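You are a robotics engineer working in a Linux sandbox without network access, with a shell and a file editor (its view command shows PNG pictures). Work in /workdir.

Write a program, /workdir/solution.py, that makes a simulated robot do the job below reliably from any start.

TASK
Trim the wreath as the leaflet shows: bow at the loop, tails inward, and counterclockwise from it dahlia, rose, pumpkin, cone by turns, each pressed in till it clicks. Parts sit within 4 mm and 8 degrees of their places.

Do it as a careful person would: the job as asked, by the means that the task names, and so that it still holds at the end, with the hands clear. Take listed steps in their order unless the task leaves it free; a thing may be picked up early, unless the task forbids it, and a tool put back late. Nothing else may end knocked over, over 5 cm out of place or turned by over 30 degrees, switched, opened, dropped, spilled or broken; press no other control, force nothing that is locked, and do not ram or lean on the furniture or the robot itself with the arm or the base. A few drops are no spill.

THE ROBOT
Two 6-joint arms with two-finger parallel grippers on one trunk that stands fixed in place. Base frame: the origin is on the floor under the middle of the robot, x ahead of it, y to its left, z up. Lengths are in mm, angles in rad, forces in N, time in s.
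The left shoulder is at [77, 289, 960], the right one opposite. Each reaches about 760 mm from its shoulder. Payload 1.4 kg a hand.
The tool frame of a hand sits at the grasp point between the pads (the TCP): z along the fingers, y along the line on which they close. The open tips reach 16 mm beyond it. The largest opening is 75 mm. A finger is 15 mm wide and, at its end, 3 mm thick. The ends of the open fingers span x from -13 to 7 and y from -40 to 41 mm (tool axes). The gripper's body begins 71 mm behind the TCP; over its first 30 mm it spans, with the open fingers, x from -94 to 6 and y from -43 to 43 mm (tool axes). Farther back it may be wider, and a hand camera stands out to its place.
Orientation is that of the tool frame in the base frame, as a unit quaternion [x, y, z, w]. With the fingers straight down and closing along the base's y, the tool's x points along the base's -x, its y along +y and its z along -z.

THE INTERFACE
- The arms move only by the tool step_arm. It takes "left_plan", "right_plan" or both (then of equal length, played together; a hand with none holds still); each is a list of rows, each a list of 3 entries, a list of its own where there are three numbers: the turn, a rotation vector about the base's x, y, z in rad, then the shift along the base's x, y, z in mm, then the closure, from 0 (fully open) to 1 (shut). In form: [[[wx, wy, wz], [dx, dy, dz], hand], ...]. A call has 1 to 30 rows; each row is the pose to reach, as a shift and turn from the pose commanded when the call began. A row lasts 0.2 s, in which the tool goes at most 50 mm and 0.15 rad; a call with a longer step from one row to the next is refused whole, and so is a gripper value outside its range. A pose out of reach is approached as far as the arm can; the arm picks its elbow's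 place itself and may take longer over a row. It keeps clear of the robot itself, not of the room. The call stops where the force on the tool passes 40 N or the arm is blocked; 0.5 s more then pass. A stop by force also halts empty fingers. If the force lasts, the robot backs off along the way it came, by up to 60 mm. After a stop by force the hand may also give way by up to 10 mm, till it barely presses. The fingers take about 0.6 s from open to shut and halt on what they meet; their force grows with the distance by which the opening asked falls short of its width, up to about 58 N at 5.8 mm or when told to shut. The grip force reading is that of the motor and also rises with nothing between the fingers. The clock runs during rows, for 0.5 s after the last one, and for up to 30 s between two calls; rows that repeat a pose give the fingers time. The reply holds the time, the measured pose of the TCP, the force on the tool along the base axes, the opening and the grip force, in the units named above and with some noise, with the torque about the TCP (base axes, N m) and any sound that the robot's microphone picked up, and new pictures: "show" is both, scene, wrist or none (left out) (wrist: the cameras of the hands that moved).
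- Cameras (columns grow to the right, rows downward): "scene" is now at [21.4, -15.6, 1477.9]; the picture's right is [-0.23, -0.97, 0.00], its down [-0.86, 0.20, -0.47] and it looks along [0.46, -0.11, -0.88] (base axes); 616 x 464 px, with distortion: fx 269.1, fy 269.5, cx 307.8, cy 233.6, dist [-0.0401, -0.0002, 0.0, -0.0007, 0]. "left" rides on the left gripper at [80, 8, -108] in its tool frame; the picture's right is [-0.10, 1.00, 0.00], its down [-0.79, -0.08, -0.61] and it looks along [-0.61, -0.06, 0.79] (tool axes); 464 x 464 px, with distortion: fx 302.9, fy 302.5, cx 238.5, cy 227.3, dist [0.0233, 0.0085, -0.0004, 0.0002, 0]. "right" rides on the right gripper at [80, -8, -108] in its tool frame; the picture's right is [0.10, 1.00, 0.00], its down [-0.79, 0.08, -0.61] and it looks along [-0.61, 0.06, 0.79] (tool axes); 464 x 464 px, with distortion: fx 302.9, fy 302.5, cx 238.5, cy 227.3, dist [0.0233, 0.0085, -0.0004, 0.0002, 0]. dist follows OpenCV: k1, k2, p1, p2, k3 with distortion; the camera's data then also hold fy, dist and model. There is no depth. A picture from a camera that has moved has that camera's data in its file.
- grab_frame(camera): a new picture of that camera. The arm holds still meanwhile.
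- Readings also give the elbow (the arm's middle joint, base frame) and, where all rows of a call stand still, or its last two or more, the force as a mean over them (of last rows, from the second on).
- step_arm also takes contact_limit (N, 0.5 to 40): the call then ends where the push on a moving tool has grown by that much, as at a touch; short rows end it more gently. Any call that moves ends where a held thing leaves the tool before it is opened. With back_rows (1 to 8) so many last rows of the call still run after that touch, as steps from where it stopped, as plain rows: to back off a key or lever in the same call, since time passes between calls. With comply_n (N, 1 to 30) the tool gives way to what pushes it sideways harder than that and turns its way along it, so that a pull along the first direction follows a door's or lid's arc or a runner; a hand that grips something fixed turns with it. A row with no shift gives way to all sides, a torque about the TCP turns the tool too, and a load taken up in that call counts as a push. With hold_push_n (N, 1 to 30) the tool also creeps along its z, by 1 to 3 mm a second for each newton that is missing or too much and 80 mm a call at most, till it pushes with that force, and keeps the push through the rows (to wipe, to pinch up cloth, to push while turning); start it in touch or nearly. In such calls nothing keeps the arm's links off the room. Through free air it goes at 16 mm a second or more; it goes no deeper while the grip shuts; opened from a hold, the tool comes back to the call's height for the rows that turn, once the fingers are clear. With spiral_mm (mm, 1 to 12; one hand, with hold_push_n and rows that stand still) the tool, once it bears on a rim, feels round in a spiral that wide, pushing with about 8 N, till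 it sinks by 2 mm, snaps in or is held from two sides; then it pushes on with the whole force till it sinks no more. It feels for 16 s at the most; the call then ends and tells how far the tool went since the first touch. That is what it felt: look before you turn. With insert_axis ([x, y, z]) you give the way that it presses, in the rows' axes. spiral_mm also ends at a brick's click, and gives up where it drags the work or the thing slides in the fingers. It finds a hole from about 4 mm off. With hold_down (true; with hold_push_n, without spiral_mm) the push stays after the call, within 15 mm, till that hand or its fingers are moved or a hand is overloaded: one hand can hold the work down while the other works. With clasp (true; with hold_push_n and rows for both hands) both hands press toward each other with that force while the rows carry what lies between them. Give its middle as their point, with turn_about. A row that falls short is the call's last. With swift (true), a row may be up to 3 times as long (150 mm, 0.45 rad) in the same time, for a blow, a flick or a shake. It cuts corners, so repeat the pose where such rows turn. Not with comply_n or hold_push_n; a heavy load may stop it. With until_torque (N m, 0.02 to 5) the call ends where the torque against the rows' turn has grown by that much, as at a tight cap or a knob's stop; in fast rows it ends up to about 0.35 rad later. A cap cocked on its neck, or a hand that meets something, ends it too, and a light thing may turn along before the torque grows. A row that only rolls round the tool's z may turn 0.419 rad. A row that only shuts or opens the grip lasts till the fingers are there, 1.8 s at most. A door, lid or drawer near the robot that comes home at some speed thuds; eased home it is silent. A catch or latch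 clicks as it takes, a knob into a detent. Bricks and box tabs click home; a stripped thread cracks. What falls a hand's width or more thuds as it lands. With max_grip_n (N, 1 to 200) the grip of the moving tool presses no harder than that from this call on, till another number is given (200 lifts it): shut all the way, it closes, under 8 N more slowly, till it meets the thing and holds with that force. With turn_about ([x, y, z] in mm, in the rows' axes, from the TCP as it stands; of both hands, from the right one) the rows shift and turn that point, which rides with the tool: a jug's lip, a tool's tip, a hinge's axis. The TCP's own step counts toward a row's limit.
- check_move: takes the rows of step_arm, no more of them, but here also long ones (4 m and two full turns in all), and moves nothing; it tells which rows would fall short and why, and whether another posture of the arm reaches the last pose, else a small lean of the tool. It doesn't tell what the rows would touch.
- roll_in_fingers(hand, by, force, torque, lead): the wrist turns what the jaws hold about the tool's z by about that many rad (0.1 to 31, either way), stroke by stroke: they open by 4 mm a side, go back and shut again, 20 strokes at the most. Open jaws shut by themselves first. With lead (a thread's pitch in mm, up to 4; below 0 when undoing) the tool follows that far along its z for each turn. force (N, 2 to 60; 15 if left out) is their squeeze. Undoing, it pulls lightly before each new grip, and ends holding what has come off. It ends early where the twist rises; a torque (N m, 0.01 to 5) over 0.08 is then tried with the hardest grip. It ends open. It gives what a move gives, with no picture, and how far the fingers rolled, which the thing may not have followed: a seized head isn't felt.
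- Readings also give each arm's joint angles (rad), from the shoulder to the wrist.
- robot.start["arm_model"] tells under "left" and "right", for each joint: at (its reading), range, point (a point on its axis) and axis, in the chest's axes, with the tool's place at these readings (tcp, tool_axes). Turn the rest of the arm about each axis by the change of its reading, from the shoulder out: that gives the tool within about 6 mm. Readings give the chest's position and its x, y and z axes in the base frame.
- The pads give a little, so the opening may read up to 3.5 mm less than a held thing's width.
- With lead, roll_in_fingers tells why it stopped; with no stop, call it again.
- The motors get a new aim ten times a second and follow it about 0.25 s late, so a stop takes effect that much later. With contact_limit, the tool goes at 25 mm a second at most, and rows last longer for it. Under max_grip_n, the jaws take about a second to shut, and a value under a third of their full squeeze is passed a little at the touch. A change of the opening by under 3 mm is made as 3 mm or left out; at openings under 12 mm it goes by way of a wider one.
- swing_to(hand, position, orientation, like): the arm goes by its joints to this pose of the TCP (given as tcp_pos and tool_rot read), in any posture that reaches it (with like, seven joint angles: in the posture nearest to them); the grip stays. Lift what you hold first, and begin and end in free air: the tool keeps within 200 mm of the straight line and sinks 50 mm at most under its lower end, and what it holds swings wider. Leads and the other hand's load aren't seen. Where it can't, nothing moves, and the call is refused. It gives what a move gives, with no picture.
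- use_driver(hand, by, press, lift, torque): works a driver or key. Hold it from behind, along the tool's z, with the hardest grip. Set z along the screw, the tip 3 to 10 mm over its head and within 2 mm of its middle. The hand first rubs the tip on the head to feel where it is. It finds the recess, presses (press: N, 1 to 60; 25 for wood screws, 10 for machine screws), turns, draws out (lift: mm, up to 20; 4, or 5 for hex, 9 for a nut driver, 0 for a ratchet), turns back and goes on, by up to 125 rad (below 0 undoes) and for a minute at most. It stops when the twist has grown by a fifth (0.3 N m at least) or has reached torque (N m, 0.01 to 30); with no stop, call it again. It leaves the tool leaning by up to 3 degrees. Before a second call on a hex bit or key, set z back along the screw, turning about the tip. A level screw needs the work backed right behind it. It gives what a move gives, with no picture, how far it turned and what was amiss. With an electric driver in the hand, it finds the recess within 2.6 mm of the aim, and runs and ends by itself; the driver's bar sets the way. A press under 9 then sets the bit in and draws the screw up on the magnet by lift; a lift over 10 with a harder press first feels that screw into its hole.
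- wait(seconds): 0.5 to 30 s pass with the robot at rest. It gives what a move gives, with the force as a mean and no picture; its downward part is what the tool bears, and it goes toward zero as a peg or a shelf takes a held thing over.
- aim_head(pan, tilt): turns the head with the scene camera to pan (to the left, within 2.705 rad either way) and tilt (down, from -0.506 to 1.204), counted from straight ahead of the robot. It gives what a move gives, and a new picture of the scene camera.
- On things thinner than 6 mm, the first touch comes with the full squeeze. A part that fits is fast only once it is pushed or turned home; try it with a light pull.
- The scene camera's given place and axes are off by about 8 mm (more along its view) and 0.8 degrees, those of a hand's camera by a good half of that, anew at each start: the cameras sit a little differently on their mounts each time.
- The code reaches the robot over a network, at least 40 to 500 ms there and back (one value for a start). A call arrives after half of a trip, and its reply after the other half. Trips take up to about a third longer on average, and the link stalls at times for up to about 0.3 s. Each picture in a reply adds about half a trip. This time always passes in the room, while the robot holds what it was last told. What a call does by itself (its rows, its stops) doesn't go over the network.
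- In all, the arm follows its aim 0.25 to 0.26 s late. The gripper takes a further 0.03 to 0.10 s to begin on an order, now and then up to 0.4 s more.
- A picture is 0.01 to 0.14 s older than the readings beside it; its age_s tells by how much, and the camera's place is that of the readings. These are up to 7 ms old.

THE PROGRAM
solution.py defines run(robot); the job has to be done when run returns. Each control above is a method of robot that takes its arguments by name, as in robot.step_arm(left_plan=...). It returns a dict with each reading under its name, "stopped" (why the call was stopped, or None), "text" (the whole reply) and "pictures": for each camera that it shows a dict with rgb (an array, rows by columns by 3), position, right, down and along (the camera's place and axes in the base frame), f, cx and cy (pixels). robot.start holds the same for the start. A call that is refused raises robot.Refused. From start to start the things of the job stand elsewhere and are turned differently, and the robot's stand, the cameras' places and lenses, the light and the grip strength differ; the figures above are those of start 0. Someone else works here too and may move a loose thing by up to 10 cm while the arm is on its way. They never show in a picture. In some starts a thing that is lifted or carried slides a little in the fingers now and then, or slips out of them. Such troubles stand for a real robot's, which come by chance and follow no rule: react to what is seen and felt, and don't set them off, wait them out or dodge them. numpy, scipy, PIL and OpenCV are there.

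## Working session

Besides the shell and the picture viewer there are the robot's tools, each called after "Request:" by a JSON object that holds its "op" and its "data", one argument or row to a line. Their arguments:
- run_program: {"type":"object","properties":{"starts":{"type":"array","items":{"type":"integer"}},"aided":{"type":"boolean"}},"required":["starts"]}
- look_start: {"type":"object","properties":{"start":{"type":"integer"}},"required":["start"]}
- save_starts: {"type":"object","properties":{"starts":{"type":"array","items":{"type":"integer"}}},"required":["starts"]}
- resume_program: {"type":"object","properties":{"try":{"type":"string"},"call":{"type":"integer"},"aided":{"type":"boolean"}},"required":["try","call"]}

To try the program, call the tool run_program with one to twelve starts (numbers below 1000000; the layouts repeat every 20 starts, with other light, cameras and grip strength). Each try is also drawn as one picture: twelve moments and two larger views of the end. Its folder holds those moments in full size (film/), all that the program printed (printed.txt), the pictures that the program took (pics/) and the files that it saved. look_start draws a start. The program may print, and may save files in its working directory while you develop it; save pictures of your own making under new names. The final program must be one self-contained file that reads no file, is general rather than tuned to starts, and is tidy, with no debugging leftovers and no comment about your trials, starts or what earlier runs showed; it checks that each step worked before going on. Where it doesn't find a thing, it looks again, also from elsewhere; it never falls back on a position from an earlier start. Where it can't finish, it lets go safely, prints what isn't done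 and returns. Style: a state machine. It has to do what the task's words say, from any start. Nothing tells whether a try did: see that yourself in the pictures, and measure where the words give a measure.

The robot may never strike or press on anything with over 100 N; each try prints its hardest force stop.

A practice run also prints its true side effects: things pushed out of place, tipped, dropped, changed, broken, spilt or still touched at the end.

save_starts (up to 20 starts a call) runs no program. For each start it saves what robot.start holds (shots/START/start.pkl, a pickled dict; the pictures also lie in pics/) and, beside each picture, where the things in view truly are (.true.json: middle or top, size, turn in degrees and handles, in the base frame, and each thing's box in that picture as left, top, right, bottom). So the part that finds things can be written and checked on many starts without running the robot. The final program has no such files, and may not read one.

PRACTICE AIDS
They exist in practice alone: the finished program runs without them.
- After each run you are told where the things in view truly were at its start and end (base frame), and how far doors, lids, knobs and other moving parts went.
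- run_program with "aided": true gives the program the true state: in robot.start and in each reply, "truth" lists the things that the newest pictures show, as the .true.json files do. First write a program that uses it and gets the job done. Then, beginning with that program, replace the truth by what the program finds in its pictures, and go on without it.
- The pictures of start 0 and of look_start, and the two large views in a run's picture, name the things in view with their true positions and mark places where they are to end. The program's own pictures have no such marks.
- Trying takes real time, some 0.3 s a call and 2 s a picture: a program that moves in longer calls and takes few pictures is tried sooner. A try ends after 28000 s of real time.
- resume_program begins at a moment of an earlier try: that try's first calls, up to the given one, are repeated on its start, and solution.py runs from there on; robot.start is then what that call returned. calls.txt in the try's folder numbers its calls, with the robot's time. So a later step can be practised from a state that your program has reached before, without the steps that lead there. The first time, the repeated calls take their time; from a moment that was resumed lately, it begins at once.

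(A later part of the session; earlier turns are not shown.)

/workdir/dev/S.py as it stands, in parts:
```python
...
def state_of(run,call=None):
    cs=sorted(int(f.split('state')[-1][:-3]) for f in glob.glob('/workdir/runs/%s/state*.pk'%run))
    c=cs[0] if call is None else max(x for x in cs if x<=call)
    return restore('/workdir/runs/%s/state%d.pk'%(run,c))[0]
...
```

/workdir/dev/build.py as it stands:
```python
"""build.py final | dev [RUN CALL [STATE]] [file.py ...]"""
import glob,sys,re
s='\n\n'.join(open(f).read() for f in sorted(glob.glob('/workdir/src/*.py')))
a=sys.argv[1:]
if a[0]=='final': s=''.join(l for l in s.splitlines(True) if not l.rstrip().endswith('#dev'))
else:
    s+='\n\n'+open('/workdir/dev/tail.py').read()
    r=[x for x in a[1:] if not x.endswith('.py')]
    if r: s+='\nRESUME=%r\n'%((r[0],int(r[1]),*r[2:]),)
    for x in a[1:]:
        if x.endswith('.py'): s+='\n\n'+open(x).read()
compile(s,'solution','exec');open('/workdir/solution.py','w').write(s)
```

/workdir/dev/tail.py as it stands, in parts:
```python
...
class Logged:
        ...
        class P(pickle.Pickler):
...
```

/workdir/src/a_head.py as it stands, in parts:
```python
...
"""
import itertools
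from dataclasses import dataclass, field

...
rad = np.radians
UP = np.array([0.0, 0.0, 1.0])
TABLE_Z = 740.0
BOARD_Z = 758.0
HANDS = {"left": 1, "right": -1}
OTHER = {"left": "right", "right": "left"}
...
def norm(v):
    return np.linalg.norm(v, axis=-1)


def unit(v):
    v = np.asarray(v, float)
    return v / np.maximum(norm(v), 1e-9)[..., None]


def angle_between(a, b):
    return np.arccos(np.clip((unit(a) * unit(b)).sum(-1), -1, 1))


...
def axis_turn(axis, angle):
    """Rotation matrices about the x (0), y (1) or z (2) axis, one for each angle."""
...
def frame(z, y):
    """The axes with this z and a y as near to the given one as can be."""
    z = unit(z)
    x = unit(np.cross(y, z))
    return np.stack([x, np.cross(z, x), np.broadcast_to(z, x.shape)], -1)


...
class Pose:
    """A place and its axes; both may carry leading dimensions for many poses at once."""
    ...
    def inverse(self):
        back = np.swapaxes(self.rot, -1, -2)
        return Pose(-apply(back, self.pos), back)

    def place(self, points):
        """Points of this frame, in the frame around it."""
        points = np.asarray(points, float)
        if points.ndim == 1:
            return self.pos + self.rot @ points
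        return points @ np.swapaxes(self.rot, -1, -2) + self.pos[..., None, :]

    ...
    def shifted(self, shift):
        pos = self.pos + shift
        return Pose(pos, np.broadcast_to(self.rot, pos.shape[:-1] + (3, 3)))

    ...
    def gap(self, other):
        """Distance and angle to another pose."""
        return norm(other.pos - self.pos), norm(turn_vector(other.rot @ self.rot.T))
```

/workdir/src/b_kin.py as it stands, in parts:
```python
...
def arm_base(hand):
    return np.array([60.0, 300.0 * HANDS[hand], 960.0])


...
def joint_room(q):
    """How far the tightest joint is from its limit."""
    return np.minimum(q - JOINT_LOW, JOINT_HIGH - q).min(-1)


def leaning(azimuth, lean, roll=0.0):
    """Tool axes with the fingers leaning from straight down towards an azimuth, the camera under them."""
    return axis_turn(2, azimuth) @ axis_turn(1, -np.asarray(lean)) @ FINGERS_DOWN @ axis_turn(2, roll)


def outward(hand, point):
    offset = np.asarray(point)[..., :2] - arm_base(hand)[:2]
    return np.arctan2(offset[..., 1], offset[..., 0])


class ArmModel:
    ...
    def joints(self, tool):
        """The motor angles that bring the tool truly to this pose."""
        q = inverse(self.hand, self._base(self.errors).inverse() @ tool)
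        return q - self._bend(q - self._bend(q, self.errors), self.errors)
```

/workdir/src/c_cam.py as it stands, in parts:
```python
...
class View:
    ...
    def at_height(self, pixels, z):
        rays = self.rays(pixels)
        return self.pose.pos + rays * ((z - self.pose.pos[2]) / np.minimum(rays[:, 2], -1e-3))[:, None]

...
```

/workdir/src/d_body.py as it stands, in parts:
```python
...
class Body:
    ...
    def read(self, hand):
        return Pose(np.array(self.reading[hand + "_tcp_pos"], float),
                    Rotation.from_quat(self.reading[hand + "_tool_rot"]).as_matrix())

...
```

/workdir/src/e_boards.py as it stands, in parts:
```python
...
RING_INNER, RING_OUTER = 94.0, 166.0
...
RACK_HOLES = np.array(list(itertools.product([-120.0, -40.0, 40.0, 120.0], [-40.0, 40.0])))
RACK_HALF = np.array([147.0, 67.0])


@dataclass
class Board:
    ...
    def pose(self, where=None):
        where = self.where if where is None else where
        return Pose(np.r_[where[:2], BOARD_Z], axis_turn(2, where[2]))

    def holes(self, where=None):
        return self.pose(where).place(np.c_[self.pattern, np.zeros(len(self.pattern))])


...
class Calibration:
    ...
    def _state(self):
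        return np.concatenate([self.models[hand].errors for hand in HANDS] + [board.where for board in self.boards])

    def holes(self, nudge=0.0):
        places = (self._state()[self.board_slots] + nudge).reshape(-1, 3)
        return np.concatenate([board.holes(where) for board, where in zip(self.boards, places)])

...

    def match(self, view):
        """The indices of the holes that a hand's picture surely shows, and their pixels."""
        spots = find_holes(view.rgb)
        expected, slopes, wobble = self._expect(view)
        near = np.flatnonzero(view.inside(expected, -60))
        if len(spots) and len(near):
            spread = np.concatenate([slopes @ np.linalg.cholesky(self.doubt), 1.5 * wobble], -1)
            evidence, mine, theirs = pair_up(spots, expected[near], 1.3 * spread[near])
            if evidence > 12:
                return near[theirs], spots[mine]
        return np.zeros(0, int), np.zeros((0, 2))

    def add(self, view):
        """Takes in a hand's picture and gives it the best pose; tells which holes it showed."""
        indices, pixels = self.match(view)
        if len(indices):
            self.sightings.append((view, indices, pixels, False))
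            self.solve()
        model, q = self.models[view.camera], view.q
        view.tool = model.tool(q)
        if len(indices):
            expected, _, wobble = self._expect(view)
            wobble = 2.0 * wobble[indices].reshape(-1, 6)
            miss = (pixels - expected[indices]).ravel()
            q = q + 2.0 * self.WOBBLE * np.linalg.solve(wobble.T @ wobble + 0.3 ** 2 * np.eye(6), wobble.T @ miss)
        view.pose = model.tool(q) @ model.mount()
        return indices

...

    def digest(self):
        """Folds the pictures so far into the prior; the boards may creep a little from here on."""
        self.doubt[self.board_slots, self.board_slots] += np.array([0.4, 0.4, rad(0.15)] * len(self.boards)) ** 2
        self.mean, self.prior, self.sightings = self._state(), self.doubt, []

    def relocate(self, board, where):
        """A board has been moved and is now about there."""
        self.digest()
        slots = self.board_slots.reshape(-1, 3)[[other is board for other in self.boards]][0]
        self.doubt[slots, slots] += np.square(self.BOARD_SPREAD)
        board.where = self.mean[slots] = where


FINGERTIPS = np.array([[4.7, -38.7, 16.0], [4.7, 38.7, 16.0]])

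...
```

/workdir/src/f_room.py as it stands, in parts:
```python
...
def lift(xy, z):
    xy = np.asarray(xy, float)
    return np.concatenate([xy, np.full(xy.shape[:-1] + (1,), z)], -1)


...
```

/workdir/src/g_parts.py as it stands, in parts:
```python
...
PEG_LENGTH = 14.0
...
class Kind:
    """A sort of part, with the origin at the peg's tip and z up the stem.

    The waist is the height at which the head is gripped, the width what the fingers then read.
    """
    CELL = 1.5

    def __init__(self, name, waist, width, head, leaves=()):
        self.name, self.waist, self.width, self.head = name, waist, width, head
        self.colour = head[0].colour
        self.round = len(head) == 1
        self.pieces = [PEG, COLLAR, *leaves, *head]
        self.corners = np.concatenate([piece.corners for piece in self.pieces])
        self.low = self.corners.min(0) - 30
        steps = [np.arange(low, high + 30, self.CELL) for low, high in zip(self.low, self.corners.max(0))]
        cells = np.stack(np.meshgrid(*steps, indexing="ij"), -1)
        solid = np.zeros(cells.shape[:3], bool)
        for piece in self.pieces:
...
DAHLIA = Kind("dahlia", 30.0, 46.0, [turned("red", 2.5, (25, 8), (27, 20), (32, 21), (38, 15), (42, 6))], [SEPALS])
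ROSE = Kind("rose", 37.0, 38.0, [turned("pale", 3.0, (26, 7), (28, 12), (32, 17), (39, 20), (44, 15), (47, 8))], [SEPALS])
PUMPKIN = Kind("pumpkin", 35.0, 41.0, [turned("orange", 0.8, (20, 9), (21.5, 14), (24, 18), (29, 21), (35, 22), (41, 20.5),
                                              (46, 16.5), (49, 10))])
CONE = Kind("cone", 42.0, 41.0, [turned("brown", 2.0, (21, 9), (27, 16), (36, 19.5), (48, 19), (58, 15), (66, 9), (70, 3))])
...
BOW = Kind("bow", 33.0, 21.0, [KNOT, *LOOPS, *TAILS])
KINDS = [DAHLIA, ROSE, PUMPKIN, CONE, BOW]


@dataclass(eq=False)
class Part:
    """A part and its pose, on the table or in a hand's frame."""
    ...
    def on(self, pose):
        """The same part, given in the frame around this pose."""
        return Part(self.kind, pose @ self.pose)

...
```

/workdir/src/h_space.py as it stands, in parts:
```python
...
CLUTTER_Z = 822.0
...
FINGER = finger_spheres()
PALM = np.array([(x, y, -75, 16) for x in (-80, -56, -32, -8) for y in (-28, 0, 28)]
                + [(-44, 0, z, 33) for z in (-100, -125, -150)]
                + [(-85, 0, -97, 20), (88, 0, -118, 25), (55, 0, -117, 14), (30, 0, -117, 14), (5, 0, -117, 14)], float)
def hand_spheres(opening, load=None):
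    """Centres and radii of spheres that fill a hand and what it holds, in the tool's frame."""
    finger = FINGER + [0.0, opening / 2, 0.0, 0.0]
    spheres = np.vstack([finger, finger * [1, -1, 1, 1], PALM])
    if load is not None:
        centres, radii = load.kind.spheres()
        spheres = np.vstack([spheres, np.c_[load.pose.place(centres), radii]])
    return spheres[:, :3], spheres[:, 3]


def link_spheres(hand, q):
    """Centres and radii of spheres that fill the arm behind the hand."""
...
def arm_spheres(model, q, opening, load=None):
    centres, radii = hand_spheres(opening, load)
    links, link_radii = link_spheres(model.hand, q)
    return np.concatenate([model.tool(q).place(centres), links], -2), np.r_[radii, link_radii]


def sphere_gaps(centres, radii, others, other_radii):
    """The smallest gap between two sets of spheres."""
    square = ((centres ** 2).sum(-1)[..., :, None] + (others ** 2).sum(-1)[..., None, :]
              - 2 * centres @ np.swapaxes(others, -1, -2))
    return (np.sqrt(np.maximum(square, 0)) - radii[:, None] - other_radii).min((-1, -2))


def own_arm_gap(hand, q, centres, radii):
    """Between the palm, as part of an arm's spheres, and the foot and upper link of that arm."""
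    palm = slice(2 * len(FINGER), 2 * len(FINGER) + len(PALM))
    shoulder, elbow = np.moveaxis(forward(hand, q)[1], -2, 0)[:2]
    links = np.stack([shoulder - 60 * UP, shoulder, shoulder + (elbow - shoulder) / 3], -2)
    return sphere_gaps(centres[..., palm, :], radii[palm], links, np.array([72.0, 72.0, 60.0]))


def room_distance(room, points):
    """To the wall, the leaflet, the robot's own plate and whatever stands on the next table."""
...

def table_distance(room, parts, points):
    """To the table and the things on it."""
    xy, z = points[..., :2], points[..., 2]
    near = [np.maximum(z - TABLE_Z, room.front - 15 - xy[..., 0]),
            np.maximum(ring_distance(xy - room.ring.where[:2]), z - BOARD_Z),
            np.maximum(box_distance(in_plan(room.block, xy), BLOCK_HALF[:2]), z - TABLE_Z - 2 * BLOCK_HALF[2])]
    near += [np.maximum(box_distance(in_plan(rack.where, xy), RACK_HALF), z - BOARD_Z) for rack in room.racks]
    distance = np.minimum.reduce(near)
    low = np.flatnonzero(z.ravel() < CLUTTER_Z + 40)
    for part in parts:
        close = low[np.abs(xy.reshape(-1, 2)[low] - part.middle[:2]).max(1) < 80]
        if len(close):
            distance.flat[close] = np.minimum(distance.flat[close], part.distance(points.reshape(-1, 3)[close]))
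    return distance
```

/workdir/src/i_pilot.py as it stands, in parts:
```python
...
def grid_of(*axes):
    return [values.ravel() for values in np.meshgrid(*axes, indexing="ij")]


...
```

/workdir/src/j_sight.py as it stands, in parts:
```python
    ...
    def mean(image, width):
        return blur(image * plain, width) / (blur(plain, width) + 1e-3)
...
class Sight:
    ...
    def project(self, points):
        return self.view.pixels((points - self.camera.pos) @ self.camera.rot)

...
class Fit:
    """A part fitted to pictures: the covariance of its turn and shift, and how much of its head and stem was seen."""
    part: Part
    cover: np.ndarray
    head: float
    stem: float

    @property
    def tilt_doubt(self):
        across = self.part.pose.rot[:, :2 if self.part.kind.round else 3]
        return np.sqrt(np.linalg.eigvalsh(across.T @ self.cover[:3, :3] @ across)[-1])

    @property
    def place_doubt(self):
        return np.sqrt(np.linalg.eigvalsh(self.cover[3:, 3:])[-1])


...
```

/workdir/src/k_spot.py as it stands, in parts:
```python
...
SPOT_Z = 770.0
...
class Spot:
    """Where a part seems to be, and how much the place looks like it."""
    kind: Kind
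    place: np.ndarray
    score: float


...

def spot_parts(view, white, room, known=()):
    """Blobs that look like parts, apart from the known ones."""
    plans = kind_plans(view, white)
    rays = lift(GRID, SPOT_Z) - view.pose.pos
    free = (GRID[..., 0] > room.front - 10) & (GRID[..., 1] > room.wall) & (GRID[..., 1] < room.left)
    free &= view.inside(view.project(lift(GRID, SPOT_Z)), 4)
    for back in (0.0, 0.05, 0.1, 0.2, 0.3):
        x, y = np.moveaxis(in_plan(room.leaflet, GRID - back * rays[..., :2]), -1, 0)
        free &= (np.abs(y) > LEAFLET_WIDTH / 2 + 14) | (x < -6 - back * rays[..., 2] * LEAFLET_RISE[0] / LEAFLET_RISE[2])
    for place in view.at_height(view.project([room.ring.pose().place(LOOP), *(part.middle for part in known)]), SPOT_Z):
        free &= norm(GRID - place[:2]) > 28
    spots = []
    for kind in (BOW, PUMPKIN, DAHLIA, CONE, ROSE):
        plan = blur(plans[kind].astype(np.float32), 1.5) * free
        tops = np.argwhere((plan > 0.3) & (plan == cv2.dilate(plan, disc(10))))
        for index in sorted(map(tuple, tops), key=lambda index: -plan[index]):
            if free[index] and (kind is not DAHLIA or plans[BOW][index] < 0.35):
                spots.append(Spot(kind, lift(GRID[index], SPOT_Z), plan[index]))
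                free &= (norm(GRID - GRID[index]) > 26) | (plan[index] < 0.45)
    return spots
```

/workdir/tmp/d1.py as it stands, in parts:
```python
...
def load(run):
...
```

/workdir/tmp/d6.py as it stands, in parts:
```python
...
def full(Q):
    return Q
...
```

```bash
cd /workdir
python3 - <<'E'
s=open('src/g_parts.py').read()
s=s.replace('''    The waist is the height at which the head is gripped, the width what the fingers then read.
    """
    CELL = 1.5

    def __init__(self, name, waist, width, head, leaves=()):
        self.name, self.waist, self.width, self.head = name, waist, width, head
''','''    The waist is the height at which the head is gripped, the width what the fingers then read.
    """
    CELL = 1.5

    def __init__(self, name, waist, width, head, leaves=()):
        self.name, self.waist, self.width, self.head = name, waist, width, head
''')
s=s.replace('''KINDS = [DAHLIA, ROSE, PUMPKIN, CONE, BOW]
''','''KINDS = [DAHLIA, ROSE, PUMPKIN, CONE, BOW]
HOLE_KINDS = [BOW] + [DAHLIA, ROSE, PUMPKIN, CONE] * 4
''')
s+='''

def seated(ring, hole):
    """The part that belongs in a hole of the ring, at its place."""
    return Part(HOLE_KINDS[hole], Pose(ring.holes()[hole] - PEG_LENGTH * UP, ring.pose().rot))
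'''
open('src/g_parts.py','w').write(s)
s=open('src/h_space.py').read()
s=s.replace('''    finger = FINGER + [0.0, opening / 2, 0.0, 0.0]
    spheres = np.vstack([finger, finger * [1, -1, 1, 1], PALM])
    if load is not None:
        centres, radii = load.kind.spheres()
        spheres = np.vstack([spheres, np.c_[load.pose.place(centres), radii]])
    return spheres[:, :3], spheres[:, 3]
''','''    spheres = np.vstack([FINGER, FINGER * [1, -1, 1, 1], PALM])
    if load is not None:
        centres, radii = load.kind.spheres()
        spheres = np.vstack([spheres, np.c_[load.pose.place(centres), radii]])
    slides = np.zeros((len(spheres), 3))
    slides[:2 * len(FINGER), 1] = np.repeat([0.5, -0.5], len(FINGER))
    return spheres[:, :3] + np.multiply.outer(opening, slides), spheres[:, 3]
''')
s=s.replace("    near = [np.maximum(z - TABLE_Z, room.front - 15 - xy[..., 0]),","    near = [z - TABLE_Z,")
a=s.index('    distance = np.minimum.reduce(near)')
s=s[:a].replace("def table_distance(room, parts, points):\n    \"\"\"To the table and the things on it.\"\"\"","def table_distance(room, points):\n    \"\"\"To the table and the boards on it.\"\"\"")+'''    return np.minimum.reduce(near)


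def parts_distance(parts, points):
    flat = points.reshape(-1, 3)
    distance = np.full(len(flat), 99.0)
    low = np.flatnonzero(flat[:, 2] < CLUTTER_Z + 40)
    x, y = flat[low, :2].T
    for part in parts:
        close = low[(np.abs(x - part.middle[0]) < 80) & (np.abs(y - part.middle[1]) < 80)]
        distance[close] = np.minimum(distance[close], part.distance(flat[close]))
    return distance.reshape(points.shape[:-1])
'''
open('src/h_space.py','w').write(s)
s=open('src/k_spot.py').read()
s=s.replace('''    kind: Kind
    place: np.ndarray
    score: float
''','''    part: Part
    score: float


def likely_part(view, kind, xy, sockets):
    """A part that shows at this place of the plan: upright in a hole if there is one, else on the table."""
    pixel = view.project(lift([xy], SPOT_Z))
    misses = norm(sockets[:, :2] - view.at_height(pixel, BOARD_Z - RACK_DEPTH + kind.waist)[0, :2])
    if kind.round and misses.min() < 11:
        return Part(kind, Pose(sockets[misses.argmin()] - RACK_DEPTH * UP, np.eye(3)))
    return Part(kind, Pose(view.at_height(pixel, TABLE_Z + 26)[0] - kind.waist * UP, np.eye(3)))
''').replace("def spot_parts(view, white, room, known=()):","def spot_parts(view, white, room, sockets, known):").replace("Spot(kind, lift(GRID[index], SPOT_Z), plan[index])","Spot(likely_part(view, kind, GRID[index], sockets), plan[index])")
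open('src/k_spot.py','w').write(s)
s=open('src/e_boards.py').read()
s=s.replace("RACK_HALF = np.array([147.0, 67.0])\n","RACK_HALF = np.array([147.0, 67.0])\nRACK_DEPTH = 12.0\n")
s=s.replace('''    def match(self, view):''','''    def match(self, view, needed):''').replace("if evidence > 12:","if evidence > needed:").replace("def add(self, view):","def add(self, view, needed=12.0):").replace("self.match(view)","self.match(view, needed)")
a=s.index('    def digest(self):');b=s.index('FINGERTIPS = ')
s=s[:a]+'''    def digest(self):
        """Folds the pictures so far into the prior; the boards may creep a little from here on."""
        self.doubt[self.board_slots, self.board_slots] += np.array([0.4, 0.4, rad(0.15)] * len(self.boards)) ** 2
        self.mean, self.prior, self.sightings = self._state(), self.doubt, []

    def relocate(self, board, where, doubt):
        """A board may have been moved and is now about there."""
        self.digest()
        slots = self.board_slots.reshape(-1, 3)[[other is board for other in self.boards]][0]
        self.doubt[slots, slots] += np.square([doubt, doubt, doubt / RING_OUTER])
        board.where = self.mean[slots] = where


'''+s[b:]
open('src/e_boards.py','w').write(s)
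E
cat > src/l_plans.py <<'E'
# ---------------------------------------------------------------- choosing grips, seats and passes

ROUNDABOUT = rad(np.arange(0, 360, 10))
PASS_COST = 1.0
PASS_Z = 905.0


@dataclass
class Grips:
    """Ways to grip a kind of part: the tool's poses in the part's frame and the widths that the fingers read.

    Grips of a family differ only by a turn about the stem of a round part. Only the firm ones can press it in.
    """
    tools: Pose
    widths: np.ndarray
    families: np.ndarray
    firm: np.ndarray
    costs: np.ndarray

    def held(self, kind, index):
        return Part(kind, self.tools[index].inverse())


@functools.cache
def grips_of(kind):
    if kind.round:
        holds = [(kind.waist * UP, ROUNDABOUT, kind.width, 5.0, True, 0.0), (13.5 * UP, ROUNDABOUT, 15.0, 11.0, False, 0.3)]
    else:
        holds = [(kind.waist * UP, rad([90, 270]), kind.width, 9.0, True, 0.0),
                 ([-41.0, 0.0, 23.7], rad([0, 180]), 53.0, 9.0, True, 0.3),
                 ([0.0, 35.0, 32.0], rad([90, 270]), 37.0, 8.0, False, 0.3),
                 ([0.0, -35.0, 32.0], rad([90, 270]), 37.0, 8.0, False, 0.3)]
    columns = []
    for number, (point, yaws, width, depth, firm, cost) in enumerate(holds):
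        yaw, lean = grid_of(yaws, np.arange(-180, 180, 5))
        rot = leaning(yaw, rad(lean))
        tools = Pose(point - depth * rot[..., 2], rot)
        centres, radii = hand_spheres(width + 8)
        clear = (kind.distance(tools.place(centres)) - radii).min(1) > 0
        family = 1000 * number + lean + (0 if kind.round else 10000 * yaw)
        columns.append([np.broadcast_to(column, clear.shape + np.shape(column)[1:])[clear]
                        for column in (tools.pos, rot, width, family, firm, cost)])
    pos, rot, widths, families, firm, costs = map(np.concatenate, zip(*columns))
    return Grips(Pose(pos, rot), widths, np.unique(families, return_inverse=True)[1], firm, costs)


def way_up(tools):
    """The steepest direction in which open fingers slide off what lies between them."""
    closing = tools.rot[..., 1]
    return unit(UP - closing[..., 2:] * closing)


def lifted(tools, opening, load=None):
    """These poses, raised till the hand is in the free air."""
    centres, radii = hand_spheres(opening, load)
    rise = np.maximum(CLUTTER_Z + 14 - (tools.place(centres)[..., 2] - radii).min(-1), 0)
    direction = way_up(tools) if load is None else UP
    return tools.shifted(direction * (rise / direction[..., 2])[..., None])


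def backed(tools, distance):
    return tools.shifted(-distance * tools.rot[..., 2])


def tightness(gap):
    return np.exp(-np.maximum(gap, -30) / 3.0)


def stretch(q):
    return np.exp(-np.maximum(joint_room(q), -1) / 0.1)


@dataclass
class Grasp:
    """A planned pose of a hand, how far it opens there and how it then holds the part."""
    hand: str
    tool: Pose
    opening: float
    width: float
    held: Part
    cost: float


class Planner:
    """Rates poses of the hands among the things on the table; a lower cost is better."""

    def __init__(self, pilot):
        self.pilot, self.body, self.room = pilot, pilot.body, pilot.room
        self.filled = set()
        self.loose = []

    def placed(self):
        return [seated(self.room.ring, hole) for hole in sorted(self.filled)]

    def free_holes(self, kind):
        return [hole for hole, due in enumerate(HOLE_KINDS) if due is kind and hole not in self.filled]

    def sockets(self):
        free = np.delete(self.room.ring.holes(), sorted(self.filled), 0)
        return np.vstack([free] + [rack.holes() for rack in self.room.racks])

    def pose_costs(self, hand, tools, openings):
        """For a hand that comes down to these poses."""
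        model = self.body.models[hand]
        costs, openings = np.full(len(tools.pos), np.inf), np.broadcast_to(openings, len(tools.pos))
        good = np.flatnonzero((tools.rot[:, 2, 2] < -0.4) & (np.abs(tools.rot[:, 2, 1]) < 0.55))
        good = good[joint_room(model.joints(tools[good])) > 0]
        good = good[joint_room(model.joints(lifted(tools[good], openings[good]))) > 0]
        q = model.joints(tools[good])
        centres, radii = arm_spheres(model, q, openings[good])
        fixed = (np.minimum(room_distance(self.room, centres), table_distance(self.room, centres)) - radii).min(1)
        fixed = np.minimum(fixed, own_arm_gap(hand, q, centres, radii))
        good, q, centres, fixed = (values[fixed > -1] for values in (good, q, centres, fixed))
        swept = centres[:, None] + way_up(tools[good])[:, None, None] * np.array([0.0, 12.0, 26.0])[:, None, None]
        placed, loose = ((parts_distance(parts, swept) - radii).min((1, 2)) for parts in (self.placed(), self.loose))
        costs[good] = tightness(fixed) + tightness(placed) + tightness(0.6 * loose + 2) + stretch(q)
        return costs

    def seat_costs(self, hand, hole, tools, widths):
        """For setting a part into a hole; a lean of about 30 degrees shows the peg and presses well."""
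        ring = self.room.ring
        nearness = norm(ring.holes()[:, :2] - arm_base(OTHER[hand])[:2]) - norm(ring.holes()[:, :2] - arm_base(hand)[:2])
        better_left = 0.002 * (nearness[self.free_holes(HOLE_KINDS[hole])].max() - nearness[hole])
        lean = np.arctan2(-tools.rot[:, 2, 0], -tools.rot[:, 2, 2])
        return self.pose_costs(hand, tools, widths + 8) + min(better_left, 0.5) + (lean - rad(28)) ** 2

    def grip_costs(self, hand, kind):
        """For each grip, the cost of setting a part that this hand holds so into the best of its holes."""
        grips = grips_of(kind)
        best = np.full(grips.families.max() + 1, np.inf)
        for hole in self.free_holes(kind):
            tools = seated(self.room.ring, hole).pose @ grips.tools[grips.firm]
            np.minimum.at(best, grips.families[grips.firm], self.seat_costs(hand, hole, tools, grips.widths[grips.firm]))
        return best[grips.families] + grips.costs

    def best_seat(self, hand, held):
        """The cost, the hole and the part's axes there for what a hand holds."""
        options = []
        for hole in self.free_holes(held.kind):
            seat = seated(self.room.ring, hole).pose
            rots = seat.rot @ axis_turn(2, rad(np.arange(0, 360, 4) if held.kind.round else [0.0]))
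            tools = Pose(seat.pos, rots) @ held.pose.inverse()
            costs = self.seat_costs(hand, hole, tools, self.body.width(hand))
            options.append((costs.min(), hole, rots[costs.argmin()]))
        return min(options, key=lambda option: option[0])

    def best_grasp(self, hand, part, shunned=()):
        """How a hand best takes a part from the table; a lying one may be met askew."""
        kind, grips = part.kind, grips_of(part.kind)
        upright = kind.round and angle_between(part.axis, UP) < rad(20)
        if kind.round and not upright:
            part = Part(kind, Pose(part.pose.pos, frame(part.axis, np.cross(UP, part.axis))))
        passed = PASS_COST + min(self.grip_costs(OTHER[hand], kind).min(), PASS_COST + 0.5)
        onward = np.minimum(self.grip_costs(hand, kind), passed + grips.costs)
        index, skew, margin = grid_of(np.flatnonzero(grips.firm | (not kind.round)),
                                      rad([0] if upright else [0, -15, 15, -30, 30, -45, 45]), [11.0, 20.0])
        tools = part.pose @ grips.tools[index]
        tools = Pose(tools.pos + (tools.rot - axis_turn(2, skew) @ tools.rot)[..., 2] * 5.0, axis_turn(2, skew) @ tools.rot)
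        openings = np.minimum(grips.widths[index] + margin, FULL_OPENING)
        costs = self.pose_costs(hand, tools, openings) + onward[index] + (skew / rad(35)) ** 2
        good = np.flatnonzero(np.isfinite(costs))
        centres, radii = hand_spheres(openings[good])
        costs[good] += tightness((part.distance(tools[good].place(centres)) - radii).min(1))
        for tool in shunned:
            costs[good] += np.exp(-(tools[good].gap(tool)[1] / 0.3) ** 2) * (tools[good].gap(tool)[0] < 20)
        i = costs.argmin()
        return Grasp(hand, tools[i], openings[i], grips.widths[index[i]], part.on(tools[i].inverse()), costs[i])

    def best_pass(self, giver, held):
        """The giver's pose and the other hand's grasp for passing a part above the ring, or None."""
        taker, kind, grips = OTHER[giver], held.kind, grips_of(held.kind)
        from_below = grips.tools.rot[:, 2, 2] > (-0.1 if kind.round else -1)
        back = PASS_COST + self.grip_costs(giver, kind).min() + grips.costs + np.where(from_below, 0.0, 1.0)
        costs = np.minimum(self.grip_costs(taker, kind), np.minimum(back, 4.0))
        index = np.arange(len(costs))[::2 if kind.round else 1]
        tools, width = held.pose @ grips.tools, self.body.width(giver)
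        gaps = np.full(len(costs), np.inf)
        for mine, my_back, theirs, their_back in ((0, 0, 14, 0), (12, 0, 0, 0), (0, 0, 14, 12), (12, 12, 0, 0),
                                                  (0, 0, 14, 30), (12, 30, 0, 0)):
            centres, radii = hand_spheres(grips.widths[index] + theirs)
            centres = (backed(tools[index], their_back).place(centres) + my_back * UP).astype(np.float32)
            gaps[index] = np.minimum(gaps[index], sphere_gaps(centres, radii, *map(np.float32, hand_spheres(width + mine))))
            index = index[gaps[index] > 0.5]
        costs[index] += 1.5 * tightness(gaps[index])
        index = index[np.argsort(costs[index])[:80]]
        middle = lift(self.room.ring.where[:2], PASS_Z)
        swing, lean, roll, nearer = grid_of(rad(np.arange(-50, 51, 25)), rad(np.arange(10, 111, 20)),
                                            rad(np.arange(-120, 121, 24)), [0.0, 60.0])
        givers = Pose(middle - np.outer(nearer, [1.0, 0.0, -0.4]), leaning(outward(giver, middle) + swing, lean, roll))
        givers = givers[joint_room(self.body.models[giver].joints(backed(givers, 55))) > 0.05]
        q = self.body.models[giver].joints(givers)
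        good = (joint_room(q) > 0.05) & (self.pilot.air(giver, q, mind_other=False) > 5)
        which, index = grid_of(np.flatnonzero(good), index)
        takers = givers[which] @ tools[index]
        taken, before = (self.body.models[taker].joints(backed(takers, distance)) for distance in (0, 55))
        costs = costs[index] + stretch(q[which]) + np.maximum(stretch(taken), stretch(before))
        for i in np.argsort(costs)[:600]:
            if min(joint_room(taken[i]), joint_room(before[i])) > 0 and self._arms_clear(giver, q[which[i]], taken[i]):
                width = grips.widths[index[i]]
                return givers[which[i]], Grasp(taker, takers[i], width + 14, width, grips.held(kind, index[i]), costs[i])
        return None

    def _arms_clear(self, giver, q, taken):
        """Whether the taker is in the free air and each arm's links are clear of the other arm."""
        taker = OTHER[giver]
        return (self.pilot.air(taker, taken, mind_other=False) > 5
                and sphere_gaps(*link_spheres(giver, q), *self.pilot.spheres(taker, taken)) > 8
                and sphere_gaps(*link_spheres(taker, taken), *self.pilot.spheres(giver, q)) > 8)
E
sed -i 's/^import itertools$/import functools\nimport itertools/; s/from dataclasses import dataclass, field/from dataclasses import dataclass/' src/a_head.py
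cat > tmp/g6.py <<'E'
import sys;sys.path.insert(0,'/workdir/dev')
from S import *
for s in map(int,sys.argv[1:]):
    j=state_of('016_start%d'%s);P=Planner(j.pilot);print('start',s,j.room.ring.where)
    for kind in KINDS:
        g=grips_of(kind);t0=time.time();out=''
        for hole in P.free_holes(kind):
            out+=' |%2d'%hole
            for h in HANDS:
                tools=seated(j.room.ring,hole).pose@g.tools[g.firm];c=P.pose_costs(h,tools,g.widths[g.firm]+8);lean=np.degrees(np.arctan2(-tools.rot[:,2,0],-tools.rot[:,2,2]));ok=c<1
                out+=' %s %.2f [%s]'%(h[0],c.min(),'%d..%d'%(lean[ok].min(),lean[ok].max()) if ok.any() else '')
        print(kind.name[:3],len(g.widths),'%.1fs'%(time.time()-t0),out);P.filled|=set(P.free_holes(kind))
E
python3 tmp/g6.py 0 7 9
```

```text
start 0 [406.58 -74.44  -0.  ]
dah 3852 0.6s  | 1 l 0.17 [-45..55] r 0.17 [-40..55] | 5 l 0.17 [-40..55] r 0.17 [-45..55] | 9 l 0.17 [-40..55] r 0.18 [-40..55] |13 l 0.17 [40..55] r 0.18 [-50..55]
ros 4146 0.9s  | 2 l 0.02 [-50..59] r 0.02 [-35..59] | 6 l 0.02 [-40..59] r 0.02 [-50..59] |10 l 0.02 [-50..59] r 0.02 [-45..55] |14 l 0.26 [40..59] r 0.02 [-50..59]
pum 3118 1.0s  | 3 l 0.04 [-40..50] r 0.05 [-29..55] | 7 l 0.04 [-25..50] r 0.04 [-25..55] |11 l 0.04 [25..55] r 0.04 [-40..50] |15 l 0.45 [50..55] r 0.04 [-40..55]
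con 3944 1.0s  | 4 l 0.01 [-25..59] r 0.01 [-35..59] | 8 l 0.01 [-25..59] r 0.01 [-40..55] |12 l 0.01 [29..59] r 0.01 [-35..59] |16 l 0.22 [40..59] r 0.01 [-50..59]
bow 313 0.0s  | 0 l 0.78 [35..55] r 0.03 [0..55]
start 7 [488.68  69.67   0.01]
dah 3852 0.5s  | 1 l 0.17 [-40..55] r 0.27 [55..55] | 5 l 0.18 [-40..55] r 0.17 [40..55] | 9 l 0.17 [-50..55] r 0.17 [-45..55] |13 l 0.17 [-40..55] r 0.17 [-40..55]
ros 4146 0.7s  | 2 l 0.02 [-50..59] r 0.26 [50..59] | 6 l 0.02 [-40..59] r 0.02 [-50..59] |10 l 0.02 [-50..59] r 0.02 [-40..59] |14 l 0.03 [-40..59] r 0.02 [-40..59]
pum 3118 0.4s  | 3 l 0.04 [-40..50] r 2.70 [] | 7 l 0.04 [-50..55] r 0.03 [-40..55] |11 l 0.04 [-50..55] r 0.04 [-40..55] |15 l 0.05 [35..55] r 0.04 [25..55]
con 3944 0.4s  | 4 l 0.01 [-40..59] r 0.09 [40..59] | 8 l 0.01 [-35..59] r 0.01 [-29..59] |12 l 0.01 [-55..59] r 0.01 [-35..59] |16 l 0.07 [35..59] r 0.01 [35..55]
bow 313 0.0s  | 0 l 0.78 [35..55] r 0.79 [45..55]
start 9 [497.5  -17.99  -0.04]
dah 3852 0.3s  | 1 l 0.17 [35..55] r 0.17 [45..55] | 5 l 0.17 [-40..55] r 0.17 [-45..55] | 9 l 0.17 [-50..55] r 0.17 [-50..55] |13 l 0.17 [40..55] r 0.17 [-40..55]
ros 4146 0.3s  | 2 l 0.02 [-50..59] r 0.07 [40..59] | 6 l 0.02 [-40..59] r 0.02 [-50..59] |10 l 0.02 [-45..59] r 0.02 [-40..59] |14 l 0.15 [40..59] r 0.02 [-50..59]
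pum 3118 0.4s  | 3 l 0.04 [-40..50] r 0.76 [50..55] | 7 l 0.04 [-50..55] r 0.03 [-50..55] |11 l 0.04 [-50..55] r 0.04 [-45..55] |15 l 0.25 [50..55] r 0.04 [-29..55]
con 3944 0.5s  | 4 l 0.01 [-29..59] r 0.01 [29..59] | 8 l 0.01 [-35..59] r 0.01 [-29..59] |12 l 0.01 [25..59] r 0.01 [-29..59] |16 l 0.24 [45..59] r 0.01 [25..59]
bow 313 0.0s  | 0 l 0.78 [40..55] r 0.78 [35..55]
```

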